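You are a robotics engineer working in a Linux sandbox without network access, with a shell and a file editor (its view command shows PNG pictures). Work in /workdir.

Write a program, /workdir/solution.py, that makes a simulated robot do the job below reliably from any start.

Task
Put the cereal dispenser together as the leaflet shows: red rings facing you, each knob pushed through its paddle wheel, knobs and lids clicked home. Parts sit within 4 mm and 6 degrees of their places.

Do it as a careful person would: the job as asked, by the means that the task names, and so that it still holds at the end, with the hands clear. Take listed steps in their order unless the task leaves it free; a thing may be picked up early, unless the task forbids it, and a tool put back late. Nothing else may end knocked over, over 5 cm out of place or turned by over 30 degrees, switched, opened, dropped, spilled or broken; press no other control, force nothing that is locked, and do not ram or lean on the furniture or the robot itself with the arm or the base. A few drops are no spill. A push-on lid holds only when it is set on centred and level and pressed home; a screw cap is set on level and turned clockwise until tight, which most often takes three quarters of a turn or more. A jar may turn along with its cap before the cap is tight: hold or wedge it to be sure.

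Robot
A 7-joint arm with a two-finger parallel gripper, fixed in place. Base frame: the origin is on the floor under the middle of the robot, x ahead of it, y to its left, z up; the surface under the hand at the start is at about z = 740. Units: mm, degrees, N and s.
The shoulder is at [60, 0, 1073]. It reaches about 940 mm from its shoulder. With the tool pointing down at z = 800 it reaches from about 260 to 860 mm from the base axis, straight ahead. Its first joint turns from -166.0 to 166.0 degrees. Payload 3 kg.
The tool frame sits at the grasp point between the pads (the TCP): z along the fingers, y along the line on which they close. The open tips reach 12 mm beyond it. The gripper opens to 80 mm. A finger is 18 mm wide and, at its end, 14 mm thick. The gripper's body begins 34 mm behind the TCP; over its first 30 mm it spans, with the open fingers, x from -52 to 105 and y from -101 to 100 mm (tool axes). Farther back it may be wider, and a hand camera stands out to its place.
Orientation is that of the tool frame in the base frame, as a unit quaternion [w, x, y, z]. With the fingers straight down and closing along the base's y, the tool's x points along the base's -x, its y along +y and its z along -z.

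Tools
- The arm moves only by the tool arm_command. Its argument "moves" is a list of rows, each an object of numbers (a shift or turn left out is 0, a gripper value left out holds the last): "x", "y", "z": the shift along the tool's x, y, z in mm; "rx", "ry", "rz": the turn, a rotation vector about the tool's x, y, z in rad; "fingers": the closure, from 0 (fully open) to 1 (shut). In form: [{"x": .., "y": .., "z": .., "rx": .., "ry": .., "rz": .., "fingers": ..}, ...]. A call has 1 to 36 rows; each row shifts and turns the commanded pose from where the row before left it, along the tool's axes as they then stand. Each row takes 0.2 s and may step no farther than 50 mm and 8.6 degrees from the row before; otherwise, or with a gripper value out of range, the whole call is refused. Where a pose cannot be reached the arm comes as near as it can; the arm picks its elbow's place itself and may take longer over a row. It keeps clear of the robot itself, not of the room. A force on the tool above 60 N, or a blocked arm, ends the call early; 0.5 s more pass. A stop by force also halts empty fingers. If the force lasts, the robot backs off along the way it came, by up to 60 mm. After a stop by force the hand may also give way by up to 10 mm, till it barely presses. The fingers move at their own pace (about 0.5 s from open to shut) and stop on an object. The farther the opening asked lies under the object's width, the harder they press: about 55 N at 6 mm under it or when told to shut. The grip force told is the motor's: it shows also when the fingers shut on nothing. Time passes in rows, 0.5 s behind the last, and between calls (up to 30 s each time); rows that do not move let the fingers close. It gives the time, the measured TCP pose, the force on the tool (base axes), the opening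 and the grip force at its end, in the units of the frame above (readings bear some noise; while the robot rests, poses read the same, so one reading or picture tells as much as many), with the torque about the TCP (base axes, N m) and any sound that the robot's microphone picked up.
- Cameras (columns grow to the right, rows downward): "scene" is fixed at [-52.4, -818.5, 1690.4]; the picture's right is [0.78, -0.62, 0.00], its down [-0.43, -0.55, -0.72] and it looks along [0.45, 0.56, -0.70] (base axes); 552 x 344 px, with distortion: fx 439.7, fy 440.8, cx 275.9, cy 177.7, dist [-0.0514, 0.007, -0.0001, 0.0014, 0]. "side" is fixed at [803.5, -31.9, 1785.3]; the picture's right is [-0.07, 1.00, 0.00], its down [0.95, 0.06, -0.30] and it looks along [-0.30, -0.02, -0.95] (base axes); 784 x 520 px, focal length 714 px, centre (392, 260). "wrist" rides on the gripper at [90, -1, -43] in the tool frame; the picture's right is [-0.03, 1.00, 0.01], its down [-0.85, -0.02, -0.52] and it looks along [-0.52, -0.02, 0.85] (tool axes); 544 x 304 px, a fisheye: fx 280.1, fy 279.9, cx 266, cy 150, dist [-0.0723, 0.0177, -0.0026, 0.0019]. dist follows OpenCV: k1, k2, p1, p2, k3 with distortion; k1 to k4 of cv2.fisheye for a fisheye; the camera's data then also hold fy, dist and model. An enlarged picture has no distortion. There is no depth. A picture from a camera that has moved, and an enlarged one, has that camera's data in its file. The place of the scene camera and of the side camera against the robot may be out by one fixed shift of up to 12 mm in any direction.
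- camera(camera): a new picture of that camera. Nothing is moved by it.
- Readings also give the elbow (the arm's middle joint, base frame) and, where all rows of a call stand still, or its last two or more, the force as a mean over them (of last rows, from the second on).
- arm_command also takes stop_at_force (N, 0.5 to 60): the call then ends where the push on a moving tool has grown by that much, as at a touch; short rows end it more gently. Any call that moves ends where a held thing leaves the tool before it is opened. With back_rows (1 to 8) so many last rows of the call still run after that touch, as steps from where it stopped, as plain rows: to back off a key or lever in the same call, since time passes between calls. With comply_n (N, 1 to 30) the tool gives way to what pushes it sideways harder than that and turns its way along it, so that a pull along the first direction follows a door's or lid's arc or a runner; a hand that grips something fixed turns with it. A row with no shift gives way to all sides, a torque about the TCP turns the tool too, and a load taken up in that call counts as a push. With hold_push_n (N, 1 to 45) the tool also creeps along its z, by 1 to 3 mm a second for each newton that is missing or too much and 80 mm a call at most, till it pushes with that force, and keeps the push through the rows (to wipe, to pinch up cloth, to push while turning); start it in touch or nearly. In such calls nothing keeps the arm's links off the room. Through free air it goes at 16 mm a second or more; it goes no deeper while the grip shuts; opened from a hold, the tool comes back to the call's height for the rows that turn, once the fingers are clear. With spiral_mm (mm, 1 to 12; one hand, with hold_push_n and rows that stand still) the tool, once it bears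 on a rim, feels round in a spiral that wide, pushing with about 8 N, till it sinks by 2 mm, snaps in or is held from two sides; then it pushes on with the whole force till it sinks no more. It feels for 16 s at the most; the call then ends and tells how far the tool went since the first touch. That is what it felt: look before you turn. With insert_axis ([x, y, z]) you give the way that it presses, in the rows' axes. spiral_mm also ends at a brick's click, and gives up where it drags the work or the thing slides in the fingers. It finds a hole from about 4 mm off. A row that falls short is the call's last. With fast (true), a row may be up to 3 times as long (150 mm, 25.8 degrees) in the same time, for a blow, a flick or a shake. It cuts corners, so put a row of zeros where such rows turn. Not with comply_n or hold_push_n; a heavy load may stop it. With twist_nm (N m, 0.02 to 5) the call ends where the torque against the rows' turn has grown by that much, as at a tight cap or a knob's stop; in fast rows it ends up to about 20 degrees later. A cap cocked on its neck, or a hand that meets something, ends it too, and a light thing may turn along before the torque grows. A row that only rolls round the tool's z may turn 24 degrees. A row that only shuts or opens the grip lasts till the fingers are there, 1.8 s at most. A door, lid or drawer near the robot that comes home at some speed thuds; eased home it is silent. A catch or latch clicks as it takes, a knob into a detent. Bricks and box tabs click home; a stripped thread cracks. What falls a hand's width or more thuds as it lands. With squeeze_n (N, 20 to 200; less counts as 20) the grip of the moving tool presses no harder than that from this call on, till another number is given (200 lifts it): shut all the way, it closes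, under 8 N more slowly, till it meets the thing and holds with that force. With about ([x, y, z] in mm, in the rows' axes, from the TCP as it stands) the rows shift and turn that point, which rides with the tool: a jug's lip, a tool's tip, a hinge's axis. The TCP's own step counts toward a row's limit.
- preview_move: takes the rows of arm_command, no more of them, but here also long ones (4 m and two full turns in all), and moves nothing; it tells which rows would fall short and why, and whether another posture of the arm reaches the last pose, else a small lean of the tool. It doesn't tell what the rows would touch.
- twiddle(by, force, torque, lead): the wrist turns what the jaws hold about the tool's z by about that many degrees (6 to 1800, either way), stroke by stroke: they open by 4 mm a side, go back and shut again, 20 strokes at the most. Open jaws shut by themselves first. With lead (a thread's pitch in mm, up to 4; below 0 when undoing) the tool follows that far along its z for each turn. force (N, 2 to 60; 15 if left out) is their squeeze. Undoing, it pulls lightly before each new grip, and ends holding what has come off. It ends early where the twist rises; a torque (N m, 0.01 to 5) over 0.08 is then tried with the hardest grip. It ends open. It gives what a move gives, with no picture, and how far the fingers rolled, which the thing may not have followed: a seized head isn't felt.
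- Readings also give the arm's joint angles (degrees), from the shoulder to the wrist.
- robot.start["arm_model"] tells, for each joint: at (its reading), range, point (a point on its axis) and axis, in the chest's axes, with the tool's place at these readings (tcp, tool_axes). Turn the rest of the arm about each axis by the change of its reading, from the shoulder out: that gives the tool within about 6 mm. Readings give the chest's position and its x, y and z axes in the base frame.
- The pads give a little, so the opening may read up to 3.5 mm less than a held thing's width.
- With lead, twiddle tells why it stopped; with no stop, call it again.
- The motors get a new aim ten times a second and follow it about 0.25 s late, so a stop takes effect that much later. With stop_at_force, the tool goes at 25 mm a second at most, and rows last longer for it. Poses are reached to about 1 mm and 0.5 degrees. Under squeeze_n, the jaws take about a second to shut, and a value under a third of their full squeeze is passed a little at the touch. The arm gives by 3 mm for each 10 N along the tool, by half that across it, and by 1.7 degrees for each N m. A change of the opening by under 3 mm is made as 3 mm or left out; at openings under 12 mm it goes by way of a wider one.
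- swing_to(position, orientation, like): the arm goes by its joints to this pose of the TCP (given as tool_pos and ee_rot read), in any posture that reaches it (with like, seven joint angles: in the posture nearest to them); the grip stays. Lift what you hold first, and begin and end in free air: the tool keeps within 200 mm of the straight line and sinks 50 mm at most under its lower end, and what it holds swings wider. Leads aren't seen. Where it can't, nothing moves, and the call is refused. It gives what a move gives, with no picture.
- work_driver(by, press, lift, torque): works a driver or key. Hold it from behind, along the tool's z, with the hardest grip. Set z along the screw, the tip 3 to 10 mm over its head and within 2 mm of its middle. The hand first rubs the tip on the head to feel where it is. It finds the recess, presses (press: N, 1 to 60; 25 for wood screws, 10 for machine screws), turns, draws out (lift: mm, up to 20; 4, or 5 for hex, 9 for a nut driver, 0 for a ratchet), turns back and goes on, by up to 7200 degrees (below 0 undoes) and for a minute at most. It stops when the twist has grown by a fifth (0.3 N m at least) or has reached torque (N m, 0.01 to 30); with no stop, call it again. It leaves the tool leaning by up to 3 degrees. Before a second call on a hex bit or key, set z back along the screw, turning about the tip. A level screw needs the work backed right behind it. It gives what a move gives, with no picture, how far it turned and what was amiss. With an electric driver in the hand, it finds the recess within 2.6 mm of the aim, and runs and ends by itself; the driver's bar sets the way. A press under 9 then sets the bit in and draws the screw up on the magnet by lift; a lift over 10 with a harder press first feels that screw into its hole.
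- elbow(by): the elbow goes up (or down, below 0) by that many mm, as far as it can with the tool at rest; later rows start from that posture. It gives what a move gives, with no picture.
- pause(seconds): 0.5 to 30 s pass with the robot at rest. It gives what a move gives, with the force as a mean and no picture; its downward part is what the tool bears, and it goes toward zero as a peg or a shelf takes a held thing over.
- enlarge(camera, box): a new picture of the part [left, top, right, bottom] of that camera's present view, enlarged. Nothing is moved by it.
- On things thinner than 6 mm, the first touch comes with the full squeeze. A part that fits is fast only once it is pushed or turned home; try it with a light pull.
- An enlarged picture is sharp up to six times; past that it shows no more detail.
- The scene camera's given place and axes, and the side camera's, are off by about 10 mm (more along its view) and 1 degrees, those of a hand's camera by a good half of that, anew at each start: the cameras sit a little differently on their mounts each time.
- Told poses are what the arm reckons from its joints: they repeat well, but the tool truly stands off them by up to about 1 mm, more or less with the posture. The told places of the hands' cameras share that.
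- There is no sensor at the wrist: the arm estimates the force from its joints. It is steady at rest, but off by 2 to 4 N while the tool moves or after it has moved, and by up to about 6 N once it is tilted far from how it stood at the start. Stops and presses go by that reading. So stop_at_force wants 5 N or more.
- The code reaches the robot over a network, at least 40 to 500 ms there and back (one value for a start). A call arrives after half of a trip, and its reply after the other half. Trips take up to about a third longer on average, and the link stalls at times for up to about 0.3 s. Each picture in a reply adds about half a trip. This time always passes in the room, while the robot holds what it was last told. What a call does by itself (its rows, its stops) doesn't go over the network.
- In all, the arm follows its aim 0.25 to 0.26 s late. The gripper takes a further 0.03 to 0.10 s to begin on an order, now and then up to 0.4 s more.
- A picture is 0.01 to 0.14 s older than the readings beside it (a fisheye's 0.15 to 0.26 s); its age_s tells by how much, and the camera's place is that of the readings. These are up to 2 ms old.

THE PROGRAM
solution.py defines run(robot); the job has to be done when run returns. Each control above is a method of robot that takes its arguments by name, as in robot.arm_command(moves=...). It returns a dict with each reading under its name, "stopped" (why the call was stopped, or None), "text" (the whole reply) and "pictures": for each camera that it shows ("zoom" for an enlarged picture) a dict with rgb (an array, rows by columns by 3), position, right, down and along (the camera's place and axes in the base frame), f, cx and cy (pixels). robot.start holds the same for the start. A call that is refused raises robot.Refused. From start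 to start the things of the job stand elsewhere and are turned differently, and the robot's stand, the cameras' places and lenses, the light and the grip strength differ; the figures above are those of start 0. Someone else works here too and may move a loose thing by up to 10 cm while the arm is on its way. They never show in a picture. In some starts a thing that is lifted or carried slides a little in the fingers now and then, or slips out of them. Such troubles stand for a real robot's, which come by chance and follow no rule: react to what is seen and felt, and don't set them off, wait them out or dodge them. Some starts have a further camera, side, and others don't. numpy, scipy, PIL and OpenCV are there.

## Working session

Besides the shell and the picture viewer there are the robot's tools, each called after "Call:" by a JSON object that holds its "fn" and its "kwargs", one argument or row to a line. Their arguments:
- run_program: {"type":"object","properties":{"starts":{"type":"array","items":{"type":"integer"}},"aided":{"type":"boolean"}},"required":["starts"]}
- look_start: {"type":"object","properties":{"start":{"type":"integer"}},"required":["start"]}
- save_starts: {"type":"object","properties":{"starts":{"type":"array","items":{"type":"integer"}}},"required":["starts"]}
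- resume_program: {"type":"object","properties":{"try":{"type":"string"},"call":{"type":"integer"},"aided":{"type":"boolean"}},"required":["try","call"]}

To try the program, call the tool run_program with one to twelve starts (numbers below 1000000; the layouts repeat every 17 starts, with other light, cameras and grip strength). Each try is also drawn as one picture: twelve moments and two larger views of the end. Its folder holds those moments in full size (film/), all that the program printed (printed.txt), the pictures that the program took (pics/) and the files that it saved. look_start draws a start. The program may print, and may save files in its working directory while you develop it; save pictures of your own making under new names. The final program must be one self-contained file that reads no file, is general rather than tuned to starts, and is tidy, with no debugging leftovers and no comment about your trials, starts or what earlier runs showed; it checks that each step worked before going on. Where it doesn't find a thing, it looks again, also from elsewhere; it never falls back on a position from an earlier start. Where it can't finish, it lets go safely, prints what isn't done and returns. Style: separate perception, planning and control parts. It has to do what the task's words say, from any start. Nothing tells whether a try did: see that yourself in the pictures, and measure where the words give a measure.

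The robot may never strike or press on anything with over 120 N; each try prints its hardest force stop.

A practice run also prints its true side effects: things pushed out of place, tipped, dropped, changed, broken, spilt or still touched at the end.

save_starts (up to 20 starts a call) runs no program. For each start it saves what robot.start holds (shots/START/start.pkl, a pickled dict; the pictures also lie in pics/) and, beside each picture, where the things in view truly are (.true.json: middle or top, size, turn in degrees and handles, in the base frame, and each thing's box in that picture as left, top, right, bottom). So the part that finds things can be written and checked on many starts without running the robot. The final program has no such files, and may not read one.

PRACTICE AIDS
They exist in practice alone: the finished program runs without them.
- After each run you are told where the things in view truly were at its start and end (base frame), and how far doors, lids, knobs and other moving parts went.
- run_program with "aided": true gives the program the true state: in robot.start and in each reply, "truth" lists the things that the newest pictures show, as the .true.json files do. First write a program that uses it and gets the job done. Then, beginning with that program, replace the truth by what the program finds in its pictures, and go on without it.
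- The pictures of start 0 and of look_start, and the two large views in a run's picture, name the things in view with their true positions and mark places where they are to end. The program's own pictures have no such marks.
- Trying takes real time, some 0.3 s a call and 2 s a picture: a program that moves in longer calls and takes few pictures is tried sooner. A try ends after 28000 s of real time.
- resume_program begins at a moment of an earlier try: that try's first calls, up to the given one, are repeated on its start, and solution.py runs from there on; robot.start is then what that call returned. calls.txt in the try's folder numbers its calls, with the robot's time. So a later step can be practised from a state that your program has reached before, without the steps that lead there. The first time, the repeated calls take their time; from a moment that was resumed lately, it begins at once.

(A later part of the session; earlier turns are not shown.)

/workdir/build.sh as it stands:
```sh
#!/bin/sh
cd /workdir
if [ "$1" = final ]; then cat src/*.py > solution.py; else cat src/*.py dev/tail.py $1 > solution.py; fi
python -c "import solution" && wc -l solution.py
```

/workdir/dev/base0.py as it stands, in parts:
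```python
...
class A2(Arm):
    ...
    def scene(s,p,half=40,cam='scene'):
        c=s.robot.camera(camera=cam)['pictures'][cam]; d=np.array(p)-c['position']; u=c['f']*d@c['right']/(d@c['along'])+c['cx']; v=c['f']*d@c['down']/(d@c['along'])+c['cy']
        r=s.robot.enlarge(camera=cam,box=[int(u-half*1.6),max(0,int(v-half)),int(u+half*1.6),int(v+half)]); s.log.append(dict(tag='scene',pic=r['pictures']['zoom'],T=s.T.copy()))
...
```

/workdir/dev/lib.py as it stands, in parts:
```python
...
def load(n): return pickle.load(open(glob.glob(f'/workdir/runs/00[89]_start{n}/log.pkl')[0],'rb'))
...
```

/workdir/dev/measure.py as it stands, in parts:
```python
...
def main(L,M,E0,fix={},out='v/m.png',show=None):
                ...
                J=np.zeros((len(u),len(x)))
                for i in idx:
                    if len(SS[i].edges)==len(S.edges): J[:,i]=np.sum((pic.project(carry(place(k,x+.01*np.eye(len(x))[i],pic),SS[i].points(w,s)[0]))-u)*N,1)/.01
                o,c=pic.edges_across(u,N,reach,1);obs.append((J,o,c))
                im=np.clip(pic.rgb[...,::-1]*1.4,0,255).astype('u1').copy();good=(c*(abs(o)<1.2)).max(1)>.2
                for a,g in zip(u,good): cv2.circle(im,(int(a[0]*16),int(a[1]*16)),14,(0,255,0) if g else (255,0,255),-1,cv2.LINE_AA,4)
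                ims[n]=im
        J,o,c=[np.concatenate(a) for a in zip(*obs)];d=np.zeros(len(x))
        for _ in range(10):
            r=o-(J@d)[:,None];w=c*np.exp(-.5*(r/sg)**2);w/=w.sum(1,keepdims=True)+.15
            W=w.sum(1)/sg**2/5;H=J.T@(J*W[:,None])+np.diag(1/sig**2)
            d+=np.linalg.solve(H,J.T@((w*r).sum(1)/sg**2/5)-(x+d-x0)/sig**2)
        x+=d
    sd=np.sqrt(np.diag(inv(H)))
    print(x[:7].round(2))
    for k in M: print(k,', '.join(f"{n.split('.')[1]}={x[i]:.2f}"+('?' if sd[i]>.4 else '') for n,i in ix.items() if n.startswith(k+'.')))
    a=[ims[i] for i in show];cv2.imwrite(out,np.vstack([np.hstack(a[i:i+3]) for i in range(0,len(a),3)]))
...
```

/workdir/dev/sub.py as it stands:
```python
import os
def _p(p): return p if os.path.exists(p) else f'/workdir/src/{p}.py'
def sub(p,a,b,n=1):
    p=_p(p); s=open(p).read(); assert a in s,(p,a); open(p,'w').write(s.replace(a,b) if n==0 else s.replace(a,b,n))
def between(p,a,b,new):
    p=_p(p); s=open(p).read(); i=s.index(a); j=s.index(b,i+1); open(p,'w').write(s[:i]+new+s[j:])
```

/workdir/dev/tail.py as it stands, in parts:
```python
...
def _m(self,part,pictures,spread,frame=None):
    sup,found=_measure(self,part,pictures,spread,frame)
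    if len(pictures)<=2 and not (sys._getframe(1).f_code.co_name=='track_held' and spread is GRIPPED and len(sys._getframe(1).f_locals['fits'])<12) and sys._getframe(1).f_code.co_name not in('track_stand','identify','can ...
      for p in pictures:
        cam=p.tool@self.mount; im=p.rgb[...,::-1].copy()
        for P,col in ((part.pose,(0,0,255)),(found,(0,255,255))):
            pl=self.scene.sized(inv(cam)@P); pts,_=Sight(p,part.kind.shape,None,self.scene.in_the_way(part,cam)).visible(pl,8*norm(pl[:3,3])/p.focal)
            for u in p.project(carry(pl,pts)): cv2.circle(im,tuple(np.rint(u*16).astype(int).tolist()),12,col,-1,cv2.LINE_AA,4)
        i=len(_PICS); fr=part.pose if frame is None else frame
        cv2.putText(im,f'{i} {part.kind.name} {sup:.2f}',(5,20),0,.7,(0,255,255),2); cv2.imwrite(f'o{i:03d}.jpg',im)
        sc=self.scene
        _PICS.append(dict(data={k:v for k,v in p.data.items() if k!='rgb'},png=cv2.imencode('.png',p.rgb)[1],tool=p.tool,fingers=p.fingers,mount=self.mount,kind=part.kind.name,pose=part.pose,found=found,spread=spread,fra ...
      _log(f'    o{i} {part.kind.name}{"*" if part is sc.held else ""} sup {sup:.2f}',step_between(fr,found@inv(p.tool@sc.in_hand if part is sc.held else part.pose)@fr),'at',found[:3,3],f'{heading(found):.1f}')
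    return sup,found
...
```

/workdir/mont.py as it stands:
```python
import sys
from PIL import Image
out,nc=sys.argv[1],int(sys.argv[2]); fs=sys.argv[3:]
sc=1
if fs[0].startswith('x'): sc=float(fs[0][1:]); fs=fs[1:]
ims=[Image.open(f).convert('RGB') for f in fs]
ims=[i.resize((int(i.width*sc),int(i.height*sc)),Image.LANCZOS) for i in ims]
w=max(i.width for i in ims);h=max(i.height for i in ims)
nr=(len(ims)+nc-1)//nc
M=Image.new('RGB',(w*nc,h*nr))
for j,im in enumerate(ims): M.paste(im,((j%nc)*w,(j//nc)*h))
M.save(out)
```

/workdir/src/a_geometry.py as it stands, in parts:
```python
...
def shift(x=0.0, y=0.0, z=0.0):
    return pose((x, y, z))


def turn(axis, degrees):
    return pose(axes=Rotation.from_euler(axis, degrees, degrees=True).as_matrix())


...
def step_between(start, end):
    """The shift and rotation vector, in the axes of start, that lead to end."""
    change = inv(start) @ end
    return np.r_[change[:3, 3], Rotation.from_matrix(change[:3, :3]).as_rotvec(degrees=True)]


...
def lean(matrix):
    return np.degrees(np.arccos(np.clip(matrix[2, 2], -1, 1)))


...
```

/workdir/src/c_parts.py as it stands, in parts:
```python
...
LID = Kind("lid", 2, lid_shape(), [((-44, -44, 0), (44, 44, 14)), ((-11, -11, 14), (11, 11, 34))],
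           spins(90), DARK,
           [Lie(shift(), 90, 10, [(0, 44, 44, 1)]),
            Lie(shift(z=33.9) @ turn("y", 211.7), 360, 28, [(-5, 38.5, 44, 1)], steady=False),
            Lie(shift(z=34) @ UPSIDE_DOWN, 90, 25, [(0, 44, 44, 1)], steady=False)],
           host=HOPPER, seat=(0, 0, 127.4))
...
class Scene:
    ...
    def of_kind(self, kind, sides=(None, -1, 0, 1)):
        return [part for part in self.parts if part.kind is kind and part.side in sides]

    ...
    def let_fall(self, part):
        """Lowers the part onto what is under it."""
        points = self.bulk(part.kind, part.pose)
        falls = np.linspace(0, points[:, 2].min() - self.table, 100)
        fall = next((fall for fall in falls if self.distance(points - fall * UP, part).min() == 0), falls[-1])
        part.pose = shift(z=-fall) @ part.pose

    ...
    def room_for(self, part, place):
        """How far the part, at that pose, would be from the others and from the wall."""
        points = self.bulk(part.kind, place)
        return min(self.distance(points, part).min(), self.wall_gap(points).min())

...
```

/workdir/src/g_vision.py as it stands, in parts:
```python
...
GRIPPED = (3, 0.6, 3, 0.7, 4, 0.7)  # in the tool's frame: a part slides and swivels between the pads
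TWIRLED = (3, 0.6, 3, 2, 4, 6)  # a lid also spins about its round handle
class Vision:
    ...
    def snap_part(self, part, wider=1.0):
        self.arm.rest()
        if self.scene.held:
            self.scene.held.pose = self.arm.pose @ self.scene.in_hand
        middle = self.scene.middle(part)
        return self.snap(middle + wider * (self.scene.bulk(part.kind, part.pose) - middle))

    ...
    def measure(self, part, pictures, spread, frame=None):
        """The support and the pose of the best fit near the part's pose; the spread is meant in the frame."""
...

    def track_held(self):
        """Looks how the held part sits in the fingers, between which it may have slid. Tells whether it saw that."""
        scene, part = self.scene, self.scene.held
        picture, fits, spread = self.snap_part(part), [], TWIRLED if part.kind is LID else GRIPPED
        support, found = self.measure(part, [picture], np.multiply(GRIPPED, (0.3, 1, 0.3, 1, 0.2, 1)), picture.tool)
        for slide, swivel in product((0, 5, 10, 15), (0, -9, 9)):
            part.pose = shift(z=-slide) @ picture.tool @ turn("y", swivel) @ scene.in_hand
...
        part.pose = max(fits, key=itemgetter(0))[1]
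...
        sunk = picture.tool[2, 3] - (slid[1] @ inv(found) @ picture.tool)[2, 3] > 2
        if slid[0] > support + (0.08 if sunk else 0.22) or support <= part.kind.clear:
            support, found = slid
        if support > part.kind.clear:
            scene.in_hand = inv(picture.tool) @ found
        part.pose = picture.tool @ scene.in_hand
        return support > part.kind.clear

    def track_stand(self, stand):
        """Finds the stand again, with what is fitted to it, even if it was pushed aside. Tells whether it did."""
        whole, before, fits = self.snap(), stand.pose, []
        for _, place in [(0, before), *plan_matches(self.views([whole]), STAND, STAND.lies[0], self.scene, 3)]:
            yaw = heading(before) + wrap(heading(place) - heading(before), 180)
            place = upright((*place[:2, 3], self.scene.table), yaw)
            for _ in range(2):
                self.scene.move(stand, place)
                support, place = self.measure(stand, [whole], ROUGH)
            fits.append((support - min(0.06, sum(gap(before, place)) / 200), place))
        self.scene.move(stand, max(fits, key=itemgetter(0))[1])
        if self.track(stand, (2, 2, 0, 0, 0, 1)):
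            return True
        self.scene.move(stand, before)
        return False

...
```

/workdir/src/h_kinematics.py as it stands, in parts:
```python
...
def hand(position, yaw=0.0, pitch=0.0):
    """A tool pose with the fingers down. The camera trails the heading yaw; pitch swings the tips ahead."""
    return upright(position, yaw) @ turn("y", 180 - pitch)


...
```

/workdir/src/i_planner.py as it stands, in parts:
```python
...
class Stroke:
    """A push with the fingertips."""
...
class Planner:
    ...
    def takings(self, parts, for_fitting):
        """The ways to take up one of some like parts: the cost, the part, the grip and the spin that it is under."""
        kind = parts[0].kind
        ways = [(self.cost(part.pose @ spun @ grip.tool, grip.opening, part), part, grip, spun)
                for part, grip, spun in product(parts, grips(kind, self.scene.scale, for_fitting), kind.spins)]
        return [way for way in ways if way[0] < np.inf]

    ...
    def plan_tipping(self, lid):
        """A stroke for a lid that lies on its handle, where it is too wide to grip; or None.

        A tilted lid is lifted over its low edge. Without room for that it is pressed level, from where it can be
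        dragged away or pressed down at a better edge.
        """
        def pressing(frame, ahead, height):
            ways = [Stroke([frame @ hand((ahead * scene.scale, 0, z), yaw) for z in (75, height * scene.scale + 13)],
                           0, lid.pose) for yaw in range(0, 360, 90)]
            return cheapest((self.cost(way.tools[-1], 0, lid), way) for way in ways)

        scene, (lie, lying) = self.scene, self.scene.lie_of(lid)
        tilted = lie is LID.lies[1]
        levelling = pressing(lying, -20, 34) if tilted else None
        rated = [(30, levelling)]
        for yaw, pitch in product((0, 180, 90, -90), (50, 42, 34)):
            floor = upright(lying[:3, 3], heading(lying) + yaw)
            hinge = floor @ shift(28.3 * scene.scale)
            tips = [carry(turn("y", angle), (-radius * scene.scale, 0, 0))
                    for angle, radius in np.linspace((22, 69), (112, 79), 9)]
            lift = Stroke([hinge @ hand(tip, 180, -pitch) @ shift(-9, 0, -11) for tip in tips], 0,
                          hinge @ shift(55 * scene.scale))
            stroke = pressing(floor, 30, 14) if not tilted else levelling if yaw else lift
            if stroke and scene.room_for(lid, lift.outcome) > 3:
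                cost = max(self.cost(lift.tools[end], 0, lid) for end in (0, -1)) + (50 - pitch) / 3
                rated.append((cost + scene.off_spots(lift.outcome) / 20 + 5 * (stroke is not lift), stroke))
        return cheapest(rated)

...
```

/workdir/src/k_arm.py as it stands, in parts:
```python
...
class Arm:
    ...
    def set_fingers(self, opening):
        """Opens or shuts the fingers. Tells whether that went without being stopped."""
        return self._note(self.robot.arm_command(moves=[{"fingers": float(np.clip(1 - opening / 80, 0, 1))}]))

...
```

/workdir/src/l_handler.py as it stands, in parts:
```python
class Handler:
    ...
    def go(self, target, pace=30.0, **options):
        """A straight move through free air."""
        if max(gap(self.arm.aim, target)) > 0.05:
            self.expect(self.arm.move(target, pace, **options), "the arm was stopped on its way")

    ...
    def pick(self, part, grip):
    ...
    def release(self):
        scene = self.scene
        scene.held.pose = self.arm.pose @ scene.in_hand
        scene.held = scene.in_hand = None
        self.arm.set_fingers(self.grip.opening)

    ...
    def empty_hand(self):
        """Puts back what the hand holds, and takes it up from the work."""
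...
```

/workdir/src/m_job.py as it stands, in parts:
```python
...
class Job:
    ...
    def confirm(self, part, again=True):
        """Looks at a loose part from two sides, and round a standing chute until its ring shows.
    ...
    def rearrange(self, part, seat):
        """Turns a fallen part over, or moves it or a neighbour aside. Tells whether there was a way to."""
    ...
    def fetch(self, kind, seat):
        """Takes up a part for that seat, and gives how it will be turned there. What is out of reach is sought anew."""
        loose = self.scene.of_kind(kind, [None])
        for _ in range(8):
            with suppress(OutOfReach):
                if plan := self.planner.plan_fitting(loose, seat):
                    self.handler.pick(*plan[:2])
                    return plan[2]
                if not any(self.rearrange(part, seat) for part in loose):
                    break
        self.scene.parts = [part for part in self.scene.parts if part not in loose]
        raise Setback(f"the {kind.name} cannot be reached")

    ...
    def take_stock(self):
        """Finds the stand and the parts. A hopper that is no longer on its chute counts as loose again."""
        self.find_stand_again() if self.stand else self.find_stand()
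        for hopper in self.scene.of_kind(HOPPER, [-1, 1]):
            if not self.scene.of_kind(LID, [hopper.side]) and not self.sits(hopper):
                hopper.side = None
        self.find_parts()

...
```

Call:
{"fn": "resume_program", "kwargs": {
  "try": "040_start119",
  "call": 676
}}

```text
start 119: the program ran to its end; ended at 1844 s after 268 calls; force stops 0; side effects: none; picture: runs/048_start119/film.png
truly, at the start (base frame, mm): dispenser stand middle [599.0, -103.0, 798.0], turned -96.0 degrees; crumb tray middle [417.0, -48.0, 749.0], turned 81.0 degrees; chute middle [417.0, 179.0, 770.0], turned -95.0 degrees; paddle wheel middle [549.0, 245.0, 770.0], turned 87.0 degrees; clear hopper middle [658.0, 156.0, 808.0], turned -23.0 degrees; chute middle [461.0, 256.0, 770.0], turned -74.0 degrees; paddle wheel middle [544.0, 165.0, 770.0], turned 87.0 degrees; clear hopper middle [669.0, 302.0, 808.0], turned 43.0 degrees; wing knob middle [389.0, -242.0, 748.0], turned -118.0 degrees; square lid middle [595.0, -339.0, 757.0], turned -96.0 degrees; wing knob middle [317.0, -316.0, 748.0], turned -92.0 degrees; square lid middle [425.0, -343.0, 757.0], turned -105.0 degrees; wheel rest middle [547.0, 205.0, 746.0], turned -93.0 degrees
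truly, at the end (base frame, mm): dispenser stand middle [599.0, -103.0, 798.0], turned -96.0 degrees; crumb tray middle [589.0, -100.0, 765.0], turned 84.0 degrees; chute middle [596.0, -160.0, 865.0], turned -96.0 degrees; paddle wheel middle [608.0, -47.0, 882.0], turned 83.0 degrees; clear hopper middle [596.0, -159.0, 956.0], turned -6.0 degrees; chute middle [607.0, -47.0, 865.0], turned -97.0 degrees; paddle wheel middle [597.0, -160.0, 882.0], turned 84.0 degrees; clear hopper middle [606.0, -47.0, 956.0], turned -97.0 degrees; wing knob middle [589.0, -45.0, 882.0], turned -97.0 degrees; square lid middle [596.0, -159.0, 1033.0], turned -96.0 degrees; wing knob middle [578.0, -158.0, 882.0], turned -96.0 degrees; square lid middle [606.0, -47.0, 1033.0], turned -7.0 degrees
Setback: the lid cannot be reached.
The dispenser is put together.
```

```bash
cd /workdir && grep -n 'poke arm_c [sh]\|^!!\|thud\|snap\|id lid True' runs/048_start119/log.txt | head -32 | cut -c1-125 | sed 's/rearrange.poke arm_c//;s/\[[^]]*\] at//'
```

```text
23:   id lid True lie 1 lean 0 floor 1
30:  53 t1404  stop18 [524.2, -270.0, 814.7] F [-0.1, -1.4, 1.5] w 0.0  
31:  54 t1408  stop18 [524.5, -269.1, 786.8] F [0.3, -0.8, 1.7] w 0.0  
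38:   id lid True lie 2 lean 0 floor 2
45:  72 t1451  stop18 [524.6, -269.8, 794.9] F [0.3, -0.5, 1.0] w 0.0  
46:  73 t1454  stop18 [525.2, -269.9, 786.1] F [-1.1, 0.8, 8.2] w 0.0  stopped in row 8: the force on the
47:  74 t1461  hold7 [462.7, -333.9, 785.9] F [2.6, 2.5, 5.1] w 0.0  
54:   id lid True lie 2 lean 0 floor 0
60:  91 t1497  stop18 [490.5, -338.6, 814.3] F [-0.1, -0.8, 2.0] w 0.0  
61:  92 t1502  stop18 [496.4, -339.9, 785.6] F [1.5, -0.9, 3.6] w 0.0  stopped in row 18: the force on th
68:   id lid True lie 2 lean 0 floor 1
74:  109 t1534  stop18 [490.5, -338.4, 814.0] F [-0.8, -0.2, 1.6] w 0.0  
75:  110 t1539  stop18 [496.1, -340.1, 785.8] F [0.3, 0.5, 4.3] w 0.0  stopped in row 18: the force on th
82:   id lid True lie 2 lean 0 floor 1
88:  127 t1571  stop18 [489.5, -339.0, 814.8] F [0.8, 0.1, 1.7] w 0.0  
89:  128 t1576  stop18 [496.0, -340.1, 785.7] F [1.2, -0.6, 3.1] w 0.0  stopped in row 19: the force on t
96:   id lid True lie 2 lean 0 floor 1
102:  145 t1609  stop18 [489.4, -337.8, 815.0] F [0.2, -0.3, 2.2] w 0.0  
103:  146 t1614  stop18 [495.4, -339.6, 785.5] F [0.8, -1.0, 3.2] w 0.0  stopped in row 19: the force on 
110:   id lid True lie 2 lean 0 floor 0
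116:  163 t1646  stop18 [488.9, -337.9, 815.5] F [1.4, -1.1, 0.6] w 0.0  
117:  164 t1651  stop18 [494.4, -339.4, 783.3] F [-0.1, 0.0, -0.1] w 0.0  stopped in row 19: the force on
123:   id lid True lie 1 lean 0 floor -1
129:  180 t1683  stop18 [419.7, -328.0, 767.7] F [0.7, 0.2, 1.5] w 0.0 q3=26 
130:  181 t1686  stop18 [425.0, -327.5, 780.1] F [0.1, 0.5, -0.3] w 0.0 q3=28 
131:  182 t1688  stop18 [432.8, -328.3, 791.8] F [0.7, 0.4, -0.7] w 0.0 q3=27 
132:  183 t1690  stop18 [443.0, -330.5, 802.5] F [-0.2, -0.9, 0.2] w 0.0 q3=25 
133:  184 t1692  stop18 [454.8, -332.2, 809.9] F [0.2, -0.8, 0.4] w 0.0 q3=26 
134:  185 t1694  stop18 [468.4, -334.4, 815.7] F [-0.4, 0.5, 0.8] w 0.0 q3=27 
135:  186 t1696  stop18 [482.6, -335.7, 817.8] F [0.3, -0.5, 1.2] w 0.0 q3=27 
136:  187 t1699  stop18 [498.1, -338.5, 817.6] F [0.0, -0.5, 0.0] w 0.0 q3=27 
137:  188 t1701  stop18 [513.1, -340.7, 814.7] F [-0.8, -0.7, 1.8] w 0.0 q3=27 
```

```bash
cd /workdir && cat > /tmp/e.py <<'EOF'
exec(open('/workdir/dev/sub.py').read())
sub('i_planner', '''        def pressing(frame, ahead, height):
            ways = [Stroke([frame @ hand((ahead * scene.scale, 0, z), yaw) for z in (75, height * scene.scale + 13)],
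                           0, lid.pose) for yaw in range(0, 360, 90)]
''', '''        def pressing(frame, *path):
            ways = [Stroke([frame @ hand((x * scene.scale, 0, z * scene.scale + 13), yaw) for x, z in path],
                           0, lid.pose) for yaw in range(0, 360, 90)]
''')
sub('i_planner', 'pressing(lying, -20, 34)', 'pressing(lying, (-20, 62), (-20, 34))')
sub('i_planner', 'pressing(floor, 30, 14)', 'pressing(floor, (28, 42), (55, 17))')
sub('m_job', 'for _ in range(8):', 'for _ in range(10):')
EOF
python /tmp/e.py; python dev/resume.py 040_start120 74 && ./build.sh /tmp/x.py; grep -n ' o74 ' runs/040_start120/log.txt | cut -c1-80
```

```text
2020 solution.py
294:    o74 stand sup 0.47 [-0.4  0.   0.   0.   0.   0. ] at [698.3 111.7 745.5
```

Call:
{"fn": "resume_program", "kwargs": {
  "try": "040_start120",
  "call": 362
}}

```text
start 120: the program ran to its end; ended at 1096 s after 267 calls; force stops 0; side effects: none; picture: runs/049_start120/film.png
truly, at the start (base frame, mm): dispenser stand middle [699.0, 112.0, 799.0], turned -76.0 degrees; crumb tray middle [506.0, 79.0, 753.0], turned -94.0 degrees; chute middle [515.0, 244.0, 773.0], turned -113.0 degrees; paddle wheel middle [549.0, 393.0, 773.0], turned 86.0 degrees; clear hopper middle [896.0, 205.0, 808.0], turned -143.0 degrees; chute middle [463.0, 412.0, 773.0], turned -105.0 degrees; paddle wheel middle [545.0, 318.0, 773.0], turned 86.0 degrees; clear hopper middle [682.0, 434.0, 808.0], turned 83.0 degrees; wing knob middle [448.0, -68.0, 752.0], turned -92.0 degrees; square lid middle [689.0, -116.0, 761.0], turned 150.0 degrees; wing knob middle [512.0, -130.0, 752.0], turned -99.0 degrees; square lid middle [577.0, -239.0, 761.0], turned -171.0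 degrees; thumb nut middle [495.0, -336.0, 753.0], turned -91.0 degrees; thumb nut middle [369.0, -377.0, 753.0], turned -141.0 degrees; long roller middle [585.0, -436.0, 771.0], turned 81.0 degrees; axle keeper middle [407.0, -455.0, 761.0], turned -116.0 degrees
truly, at the end (base frame, mm): dispenser stand middle [700.0, 112.0, 799.0], turned -76.0 degrees; crumb tray middle [690.0, 108.0, 768.0], turned -76.0 degrees; chute middle [715.0, 61.0, 862.0], turned -76.0 degrees; paddle wheel middle [689.0, 163.0, 877.0], turned 104.0 degrees; clear hopper middle [714.0, 60.0, 947.0], turned -166.0 degrees; chute middle [690.0, 163.0, 862.0], turned -76.0 degrees; paddle wheel middle [716.0, 61.0, 877.0], turned -76.0 degrees; clear hopper middle [690.0, 163.0, 947.0], turned 104.0 degrees; wing knob middle [673.0, 159.0, 878.0], turned -76.0 degrees; square lid middle [690.0, 163.0, 1018.0], turned -166.0 degrees; wing knob middle [698.0, 57.0, 878.0], turned -76.0 degrees; square lid middle [714.0, 60.0, 1018.0], turned -76.0 degrees
The dispenser is put together.
```

```bash
cd /workdir && grep -n 'poke arm_c [sh]\|^!!\|^==\|thud\|snap\|id hopper True\|put_down/release\|leant' runs/049_start120/log.txt | head -32 | cut -c1-125 | sed 's/rearrange.poke arm_c//;s/\[[^]]*\] at//'
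```

```text
11:   id hopper True lie 0 lean 0 floor 0
34:   id hopper True lie 1 lean 0 floor 0
35:== hopper -1
63:== hopper 1
79:  118 t832 put_down/release arm_c  [398.7, 392.2, 803.7] F [-0.6, 3.4, -0.9] w 60.5  
89:   id hopper True lie 1 lean 0 floor 0
107:  152 t892 put_down/release arm_c  [503.9, 410.5, 861.8] F [-0.7, 3.8, -0.9] w 16.8  
117:   id hopper True lie 0 lean 0 floor 0
146:== lid 1
195:  224 t1022 fit_lid/press_home arm_c stop19 [689.3, 163.0, 1027.9] F [-7.2, -1.0, 46.7] w 19.5  heard: snap
202:== lid -1
251:  258 t1083 fit_lid/press_home arm_c stop21 [716.6, 60.9, 1027.8] F [1.1, 3.4, 3.4] w 19.5  heard: snap | stopped in row 
```

```bash
cd /workdir && cp -r src old/src_049; cat > dev/x_lid.py <<'EOF'

# ---- experiment: topple a lid onto its handle, then set it up again
def _asm(self):
    h,sc,arm=self.handler,self.scene,self.arm
    self.take_stock()
    lid=max(sc.of_kind(LID),key=lambda p:sc.room_for(p,p.pose))
    for attempt in range(4):
        try:
            ways=[w for w in self.planner.takings([lid],True) if lean(w[2].tool)<155]
            _,_,g,sp=min(ways,key=itemgetter(0)); h.pick(lid,replace(g,tool=sp@g.tool))
            T=arm.aim; s=1 if lean(T@turn('y',20))>lean(T) else -1
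            h.go(shift(z=50+30*attempt)@T); h.go(arm.aim@turn('y',s*72)); h.release(); arm.set_fingers(80); sc.let_fall(lid); h.go(shift(z=60)@arm.aim@turn('y',-s*40))
            if self.confirm(lid) and lean(lid.pose)>90: break
        except Setback: h.empty_hand(); self.take_stock(); lid=max(sc.of_kind(LID),key=lambda p:lean(p.pose))
        if lean(lid.pose)>90: break
    for _ in range(8):
        if lean(lid.pose)<90 or not self.rearrange(lid,None): break
    print('lean',lean(lid.pose))
Job.assemble=_asm
Job.finish=lambda self:self.handler.empty_hand()
EOF
./build.sh dev/x_lid.py
```

```text
2031 solution.py
```

Call:
{"fn": "run_program", "kwargs": {
  "starts": [0,1,6],
  "aided": true
}}

```text
start 0: the program ran to its end; ended at 230 s after 151 calls; force stops 0; side effects: none; picture: runs/050_start0/film.png
truly, at the start (base frame, mm): dispenser stand middle [599.0, -103.0, 798.0], turned -96.0 degrees; crumb tray middle [417.0, -48.0, 749.0], turned 81.0 degrees; chute middle [417.0, 179.0, 770.0], turned -95.0 degrees; paddle wheel middle [549.0, 245.0, 770.0], turned 87.0 degrees; clear hopper middle [658.0, 156.0, 808.0], turned -23.0 degrees; chute middle [461.0, 256.0, 770.0], turned -74.0 degrees; paddle wheel middle [544.0, 165.0, 770.0], turned 87.0 degrees; clear hopper middle [669.0, 302.0, 808.0], turned 43.0 degrees; wing knob middle [389.0, -242.0, 748.0], turned -118.0 degrees; square lid middle [595.0, -339.0, 757.0], turned -96.0 degrees; wing knob middle [317.0, -316.0, 748.0], turned -92.0 degrees; square lid middle [425.0, -343.0, 757.0], turned -105.0 degrees; wheel rest middle [547.0, 205.0, 746.0], turned -93.0 degrees
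truly, at the end (base frame, mm): dispenser stand middle [599.0, -103.0, 798.0], turned -96.0 degrees; crumb tray middle [417.0, -48.0, 749.0], turned 81.0 degrees; chute middle [417.0, 179.0, 770.0], turned -95.0 degrees; paddle wheel middle [549.0, 245.0, 770.0], turned 87.0 degrees; clear hopper middle [658.0, 156.0, 808.0], turned -23.0 degrees; chute middle [461.0, 256.0, 770.0], turned -74.0 degrees; paddle wheel middle [544.0, 165.0, 770.0], turned 87.0 degrees; clear hopper middle [669.0, 302.0, 808.0], turned 43.0 degrees; wing knob middle [389.0, -242.0, 748.0], turned -118.0 degrees; square lid middle [652.0, -411.0, 757.0], turned -91.0 degrees; wing knob middle [317.0, -316.0, 748.0], turned -92.0 degrees; square lid middle [425.0, -343.0, 757.0], turned -105.0 degrees; leaflet middle [817.0, -271.0, 868.0], turned -94.0 degrees; short roller middle [525.0, -593.0, 766.0], turned -124.0 degrees; long roller middle [447.0, -586.0, 765.0], turned 91.0 degrees; roller rest middle [485.0, -596.0, 756.0], turned -101.0 degrees
1, in expect
    raise Setback(otherwise)
<run_path>.Setback: the lid is not where it was

start 1: the program ran to its end; ended at 219 s after 149 calls; force stops 0; side effects: none; picture: runs/050_start1/film.png
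truly, at the start (base frame, mm): dispenser stand middle [699.0, 112.0, 799.0], turned -76.0 degrees; crumb tray middle [506.0, 79.0, 753.0], turned -94.0 degrees; chute middle [515.0, 244.0, 773.0], turned -113.0 degrees; paddle wheel middle [549.0, 393.0, 773.0], turned 86.0 degrees; clear hopper middle [896.0, 205.0, 808.0], turned -143.0 degrees; chute middle [463.0, 412.0, 773.0], turned -105.0 degrees; paddle wheel middle [545.0, 318.0, 773.0], turned 86.0 degrees; clear hopper middle [682.0, 434.0, 808.0], turned 83.0 degrees; wing knob middle [448.0, -68.0, 752.0], turned -92.0 degrees; square lid middle [689.0, -116.0, 761.0], turned 150.0 degrees; wing knob middle [512.0, -130.0, 752.0], turned -99.0 degrees; square lid middle [577.0, -239.0, 761.0], turned -171.0 degrees; wheel rest middle [547.0, 355.0, 751.0], turned -94.0 degrees
truly, at the end (base frame, mm): dispenser stand middle [699.0, 112.0, 799.0], turned -76.0 degrees; crumb tray middle [506.0, 79.0, 753.0], turned -94.0 degrees; chute middle [515.0, 244.0, 773.0], turned -113.0 degrees; paddle wheel middle [549.0, 393.0, 773.0], turned 86.0 degrees; clear hopper middle [896.0, 205.0, 808.0], turned -143.0 degrees; chute middle [463.0, 412.0, 773.0], turned -105.0 degrees; paddle wheel middle [545.0, 318.0, 773.0], turned 86.0 degrees; clear hopper middle [682.0, 434.0, 808.0], turned 83.0 degrees; wing knob middle [448.0, -68.0, 752.0], turned -92.0 degrees; square lid middle [689.0, -116.0, 761.0], turned 150.0 degrees; wing knob middle [512.0, -130.0, 752.0], turned -99.0 degrees; square lid middle [663.0, -299.0, 761.0], turned -168.0 degrees; short roller middle [661.0, -431.0, 771.0], turned -90.0 degrees; long roller middle [585.0, -436.0, 771.0], turned 81.0 degrees; thumb nut middle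 [495.0, -336.0, 753.0], turned -91.0 degrees; flaker brush middle [620.0, -502.0, 805.0], turned -93.0 degrees
1, in expect
    raise Setback(otherwise)
<run_path>.Setback: the lid is not where it was

start 6: the program ran to its end; ended at 259 s after 152 calls; force stops 0; side effects: none; picture: runs/050_start6/film.png
truly, at the start (base frame, mm): dispenser stand middle [701.0, -6.0, 788.0], turned -99.0 degrees; crumb tray middle [521.0, 13.0, 743.0], turned -72.0 degrees; chute middle [498.0, 170.0, 763.0], turned -74.0 degrees; paddle wheel middle [600.0, 409.0, 763.0], turned 102.0 degrees; clear hopper middle [866.0, 278.0, 798.0], turned -139.0 degrees; chute middle [484.0, 317.0, 763.0], turned -91.0 degrees; paddle wheel middle [609.0, 334.0, 763.0], turned 99.0 degrees; clear hopper middle [698.0, 351.0, 798.0], turned 102.0 degrees; wing knob middle [466.0, -126.0, 742.0], turned -79.0 degrees; square lid middle [702.0, -242.0, 750.0], turned 125.0 degrees; wing knob middle [459.0, -241.0, 742.0], turned -67.0 degrees; square lid middle [592.0, -194.0, 750.0], turned 167.0 degrees; wheel rest middle [608.0, 372.0, 741.0], turned -78.0 degrees
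truly, at the end (base frame, mm): dispenser stand middle [701.0, -6.0, 788.0], turned -99.0 degrees; crumb tray middle [521.0, 13.0, 743.0], turned -72.0 degrees; chute middle [498.0, 170.0, 763.0], turned -74.0 degrees; paddle wheel middle [600.0, 409.0, 763.0], turned 102.0 degrees; clear hopper middle [866.0, 278.0, 798.0], turned -139.0 degrees; chute middle [484.0, 317.0, 763.0], turned -91.0 degrees; paddle wheel middle [609.0, 334.0, 763.0], turned 99.0 degrees; clear hopper middle [698.0, 351.0, 798.0], turned 102.0 degrees; wing knob middle [466.0, -126.0, 742.0], turned -79.0 degrees; square lid middle [705.0, -244.0, 750.0], turned 125.0 degrees; wing knob middle [459.0, -241.0, 742.0], turned -67.0 degrees; square lid middle [656.0, -207.0, 760.0], turned 160.0 degrees; thumb nut middle [495.0, -380.0, 744.0], turned -98.0 degrees; thumb nut middle [541.0, -464.0, 744.0], turned -93.0 degrees; long roller middle [650.0, -506.0, 763.0], turned 45.0 degrees
l))
             ~~~^^^^^^^^^^^^^^^^^^^^^^^^
ValueError: min() iterable argument is empty
```

```bash
cd /workdir && for d in runs/050*; do echo $d; grep -n 'poke arm_c h\|poke/creep\|poke.*stopped\|^!!\|id lid\|leant\|Error' $d/log.txt | tail -n +3 | head -22 | cut -c1-95 | sed 's/rearrange.poke arm_c//;s/\[[^]]*\] at//'; done
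```

```text
runs/050_start0
90:   id lid False lie 2 lean 0 floor 1
94:!! SETBACK poke/sight the lid is not where it was
runs/050_start1
88:   id lid False lie 2 lean 0 floor 1
92:!! SETBACK poke/sight the lid is not where it was
runs/050_start6
89:   id lid True lie 0 lean 12 floor 10
93:   id lid True lie 0 lean 0 floor 0
106:ValueError: min() iterable argument is empty
```

```bash
cd /workdir && python dev/resume.py 040_start119 147 && ./build.sh /tmp/x.py
```

```text
2020 solution.py
```

Call:
{"fn": "resume_program", "kwargs": {
  "try": "040_start119",
  "call": 676
}}

```text
start 119: the program ran to its end; ended at 1645 s after 162 calls; force stops 0; side effects: none; picture: runs/051_start119/film.png
truly, at the start (base frame, mm): dispenser stand middle [599.0, -103.0, 798.0], turned -96.0 degrees; crumb tray middle [417.0, -48.0, 749.0], turned 81.0 degrees; chute middle [417.0, 179.0, 770.0], turned -95.0 degrees; paddle wheel middle [549.0, 245.0, 770.0], turned 87.0 degrees; clear hopper middle [658.0, 156.0, 808.0], turned -23.0 degrees; chute middle [461.0, 256.0, 770.0], turned -74.0 degrees; paddle wheel middle [544.0, 165.0, 770.0], turned 87.0 degrees; clear hopper middle [669.0, 302.0, 808.0], turned 43.0 degrees; wing knob middle [389.0, -242.0, 748.0], turned -118.0 degrees; square lid middle [595.0, -339.0, 757.0], turned -96.0 degrees; wing knob middle [317.0, -316.0, 748.0], turned -92.0 degrees; square lid middle [425.0, -343.0, 757.0], turned -105.0 degrees; wheel rest middle [547.0, 205.0, 746.0], turned -93.0 degrees
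truly, at the end (base frame, mm): dispenser stand middle [599.0, -103.0, 798.0], turned -96.0 degrees; crumb tray middle [589.0, -100.0, 765.0], turned 84.0 degrees; chute middle [596.0, -159.0, 865.0], turned -96.0 degrees; paddle wheel middle [608.0, -47.0, 882.0], turned 83.0 degrees; clear hopper middle [595.0, -158.0, 956.0], turned -6.0 degrees; chute middle [607.0, -47.0, 865.0], turned -97.0 degrees; paddle wheel middle [597.0, -159.0, 882.0], turned 84.0 degrees; clear hopper middle [606.0, -47.0, 956.0], turned -97.0 degrees; wing knob middle [589.0, -45.0, 882.0], turned -97.0 degrees; square lid middle [595.0, -158.0, 1033.0], turned -96.0 degrees; wing knob middle [578.0, -157.0, 882.0], turned -96.0 degrees; square lid middle [606.0, -47.0, 1033.0], turned -7.0 degrees
The dispenser is put together.
```

```bash
cd /workdir && grep -n 'poke.*stopped\|^!!\|thud\|snap\|id lid True\|leant' runs/051_start119/log.txt | head -20 | cut -c1-125; ./build.sh; awk 'length>120' src/*.py
```

```text
23:   id lid True lie 1 lean 0 floor 1
39:   id lid True lie 2 lean 0 floor 1
47:  74 t1458 rearrange/poke arm_c stop18 [524.4, -270.8, 786.1] F [0.4, -0.7, 6.9] w 0.0  stopped in row 9: the force on the
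55:   id lid True lie 2 lean 0 floor 1
69:   id lid True lie 1 lean 0 floor 0
91:   id lid True lie 0 lean 0 floor 0
137:  153 t1632 lower/set_in arm_c hold12 spir4 [597.5, -160.8, 1044.8] F [0.7, -0.9, 1.8] w 21.8  the tool went since the fi
2011 solution.py
```

```bash
cd /workdir; sed -n 130,141p runs/051_start119/log.txt | cut -c1-260; grep -h 'spir4' runs/0[345]*/log.txt | sed 's/.* w [0-9.]* //' | sed 's/[0-9.-]\+/N/g' | sort | uniq -c | sort -rn | head -5 | cut -c1-200; grep -oh 'heard: [a-z, ]*' runs/0[345]*/log.txt | sort | uniq -c
```

```text
    o45 lid* sup 0.22 [-3.4 -0.7 11.2  0.4 -3.4  1.7] at [ 600.7 -166.7 1023.2] -7.7
    o46 lid* sup 0.14 [  4.3  -0.5  15.6  -1.6  -8.1 -11.6] at [ 597.8 -163.9 1016.8] 5.7
    o47 lid* sup 0.52 [-3.6 -2.4 10.5  1.4  0.5  0.1] at [ 597.6 -166.7 1023.8] -6.5
    o48 lid* sup 0.73 [ 2.8 -2.2 -1.6 -0.6  0.2 -0.1] at [ 592.2 -158.6 1033.5] -5.7
  150 t1623 hold_at/creep arm_c stop8 [594.9, -162.0, 1060.9] F [0.4, -1.7, 1.2] w 21.8  
  151 t1624 lower/set_in arm_c  [594.2, -161.6, 1058.7] F [0.9, -1.9, 0.8] w 21.8  
  152 t1626 lower/set_in arm_c stop12 comp3 [594.4, -162.1, 1052.2] F [1.3, -0.7, 2.0] w 21.8  stopped in row 7: the force on the tool changed by as much as was asked; th
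  153 t1632 lower/set_in arm_c hold12 spir4 [597.5, -160.8, 1044.8] F [0.7, -0.9, 1.8] w 21.8  the tool went since the first touch: [3.0, 1.1, -7.4] | heard: snap | stopped in row 4: it sank and bears again, or is held from two sides; the c
  154 t1633 fit_lid/press_home arm_c  [597.6, -160.8, 1044.8] F [0.7, -0.9, 1.2] w 21.8  
  155 t1634 fit_lid/release arm_c  [597.6, -160.8, 1044.8] F [0.8, -0.8, 1.3] w 33.7  
  156 t1636 install/back_off arm_c  [589.3, -151.2, 1082.5] F [1.7, -1.1, -1.3] w 33.7  
  157 t1637 hover/travel arm_c  [589.8, -150.5, 1112.7] F [0.4, -0.9, -0.4] w 33.7  
      5  the tool went since the first touch: [N, N, N] | stopped in row N: it sank and bears again, or is held from two sides; the c
      2 the tool went since the first touch: [N, N, N] | stopped in row N: it sank and bears again, or is held from two sides; the c
      2  the tool went since the first touch: [N, N, N]
      1 the tool went since the first touch: [N, N, N]
      1  the tool went since the first touch: [N, N, N] | heard: snap | stopped in row N: it sank and bears again, or is held from two sides; the c
     74 heard: snap
     84 heard: snap 
      5 heard: thud 
```

```bash
cd /workdir && sed -n 97,133p runs/051_start119/log.txt | grep -v 'sup 0.[0-3]' | cut -c1-120; python mont.py /tmp/m.png 3 x0.55 runs/051_start119/o034.jpg runs/051_start119/o035.jpg runs/051_start119/o048.jpg
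```

```text
    o19 lid sup 0.69 [ 1.2 -1.4 -0.1  0.   0.   0. ] at [ 571.2 -352.4  738.9] -9.5
  138 t1598 fetch/pick arm_c stop8 [571.2, -352.7, 768.2] F [0.4, 0.9, 1.4] w 33.5  
  139 t1600 fetch/pick arm_c  [571.2, -352.7, 767.9] F [0.1, 0.3, 3.9] w 21.8  
  140 t1602 pick/back_off arm_c  [570.6, -351.4, 812.0] F [0.6, -0.1, -0.5] w 21.8  
  141 t1604 bring/travel arm_c  [570.9, -351.6, 1052.5] F [2.0, -0.5, -0.3] w 21.8  
  142 t1607 travel/swing swing  [632.5, -91.6, 1140.1] F [0.5, 0.0, 1.9] w 21.8  
    o20 hopper sup 0.56 [-1.5  0.   0.2  0.   0.  -0.2] at [ 596.  -159.8  888.3] -5.9
    o21 lid* sup 0.75 [ 0.1  2.  -1.1  0.7 -0.3  0.1] at [ 633.2  -90.  1111.8] -6.0
    o22 lid* sup 0.76 [ 3.  -0.1 -2.8  0.2 -0.1 -0. ] at [ 629.6  -88.7 1112.4] -5.7
    o23 lid* sup 0.76 [ 2.9 -0.1 -2.7  0.2 -0.2  0. ] at [ 629.7  -88.7 1112.4] -5.7
    o24 lid* sup 0.76 [ 3.  -0.1 -2.8  0.2 -0.  -0. ] at [ 629.6  -88.6 1112.5] -5.7
    o25 lid* sup 0.76 [ 2.9 -0.1 -2.7  0.2 -0.1 -0. ] at [ 629.6  -88.7 1112.4] -5.7
    o26 lid* sup 0.76 [ 2.9 -0.1 -2.7  0.2 -0.2  0. ] at [ 629.7  -88.8 1112.4] -5.7
    o27 lid* sup 0.76 [ 3.  -0.1 -2.8  0.2 -0.1 -0. ] at [ 629.6  -88.7 1112.4] -5.7
    o28 lid* sup 0.55 [ 0.2  0.5  2.3 -3.5 -0.3 -0.5] at [ 634.2  -90.5 1108.5] -4.1
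    o29 lid* sup 0.75 [-2.6 -0.   0.4  0.3 -0.7  0.2] at [ 633.8  -93.7 1111.1] -5.9
    o30 lid* sup 0.50 [-3.6  0.2  9.7 -1.3  0.4 -0.3] at [ 636.6  -95.7 1102.6] -5.0
    o31 lid* sup 0.50 [-4.7  0.  11.6 -0.1  0.2 -0.1] at [ 637.1  -97.5 1101.2] -5.5
    o33 lid* sup 0.49 [-5.1 -0.2 12.4  0.7  0.5 -0. ] at [ 637.   -98.2 1100.6] -5.9
    o34 lid* sup 0.76 [ 3.  -0.1 -2.8  0.2 -0.  -0. ] at [ 629.5  -88.6 1112.5] -5.7
  146 t1616 lower/creep arm_c stop8 [595.1, -162.1, 1120.2] F [1.4, 0.3, 0.7] w 21.8  
  147 t1619 hold_at/creep arm_c stop8 [594.9, -162.1, 1060.7] F [0.5, -1.8, 0.8] w 21.8  
    o35 lid* sup 0.72 [ 0.   0.1 -0.   0.  -0.1  0.1] at [ 595.8 -159.8 1032.8] -6.0
    o36 lid* sup 0.72 [ 2.8 -2.1 -1.6 -0.6  0.1 -0.1] at [ 592.3 -158.6 1033.5] -5.6
    o38 lid* sup 0.72 [ 0.1  0.1 -0.1  0.1  0.   0. ] at [ 595.7 -159.7 1032.9] -6.0
    o39 lid* sup 0.73 [ 2.8 -2.1 -1.6 -0.6  0.1 -0.1] at [ 592.3 -158.6 1033.5] -5.6
    o41 lid* sup 0.72 [ 0.1  0.1 -0.1  0.1  0.   0. ] at [ 595.7 -159.8 1032.9] -6.0
    o42 lid* sup 0.53 [-2.3 -2.3  8.   0.6  0.4 -0. ] at [ 596.7 -164.8 1025.9] -6.1
    o44 lid* sup 0.52 [-2.5 -2.2  8.4  0.2  0.6 -0.1] at [ 597.  -164.8 1025.5] -5.9
    o47 lid* sup 0.52 [-3.6 -2.4 10.5  1.4  0.5  0.1] at [ 597.6 -166.7 1023.8] -6.5
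    o48 lid* sup 0.73 [ 2.8 -2.2 -1.6 -0.6  0.2 -0.1] at [ 592.2 -158.6 1033.5] -5.7
```

View /tmp/m.png

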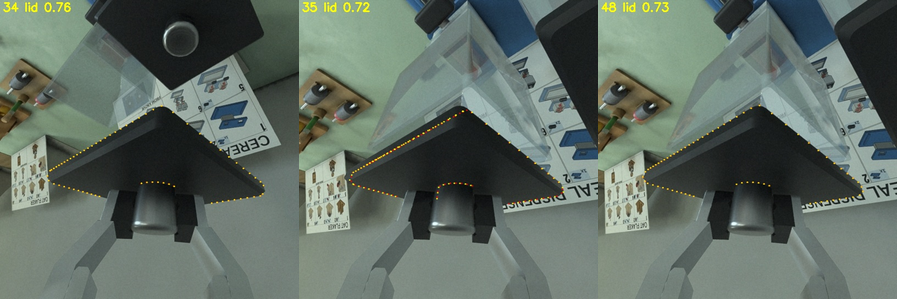

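```bash
cd /workdir && cat > /tmp/e.py <<'EOF'
exec(open('/workdir/dev/sub.py').read())
between('g_vision', '    def track_held', '    def track_stand', '''    def track_held(self):
        """Looks how the held part sits in the fingers, between which it may have slid. Tells whether it saw that."""
        def merit(support, place):  # the pads leave no play across them
            return support - 0.25 * max(0, abs((inv(picture.tool) @ place @ inv(scene.in_hand))[1, 3]) - 0.7)

        scene, part = self.scene, self.scene.held
        picture, fits, spread = self.snap_part(part), [], TWIRLED if part.kind is LID else GRIPPED
        support, found = self.measure(part, [picture], np.multiply(GRIPPED, (0.3, 1, 0.3, 1, 0.2, 1)), picture.tool)
        for slide, swivel in product((0, 5, 10, 15), (0, -9, 9)):
            part.pose = shift(z=-slide) @ picture.tool @ turn("y", swivel) @ scene.in_hand
            fits.append(self.measure(part, [picture], spread, picture.tool))
        part.pose = max(fits, key=itemgetter(0))[1]
        slid = self.measure(part, [picture], spread, picture.tool)
        sunk = picture.tool[2, 3] - (slid[1] @ inv(found) @ picture.tool)[2, 3] > 2
        if merit(*slid) > merit(support, found) + (0.08 if sunk else 0.22) or support <= part.kind.clear:
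            support, found = slid
        if support > part.kind.clear:
            scene.in_hand = inv(picture.tool) @ found
        part.pose = picture.tool @ scene.in_hand
        return support > part.kind.clear

''')
sub('dev/tail.py','spread is GRIPPED and','(spread is GRIPPED or spread is TWIRLED) and')
EOF
python /tmp/e.py; cat > /tmp/t3.py <<'EOF'
exec(open('/workdir/dev/lib.py').read())
import os
n=0
for run in sorted(glob.glob('runs/036*')+glob.glob('runs/040*')):
  d=pickle.load(open(run+'/fits.pkl','rb'))['pics']
  for i,r in enumerate(d[:-1]):
    if r['held'] and r['spread'][0]<1 and d[i+1]['held']:
        h=inv(r['tool'])@r['pose']; a,b=[step_between(np.eye(4),inv(r['tool'])@x['found']@inv(h)) for x in (r,d[i+1])]; n+=1
        m=lambda s,y:s-.25*max(0,abs(y)-.7); sunk=r['tool'][2,3]-(d[i+1]['found']@inv(r['found'])@r['tool'])[2,3]>2; g=.08 if sunk else .22
        if (m(d[i+1]['sup'],b[1])>m(r['sup'],a[1])+g)!=(d[i+1]['sup']>r['sup']+g): print(run[-3:],i,r['kind'],round(r['sup'],2),a.round(1),round(d[i+1]['sup'],2),b.round(1))
print(n)
EOF
python /tmp/t3.py | tail -14 | cut -c1-140; ./build.sh
```

```text
428
2014 solution.py
```

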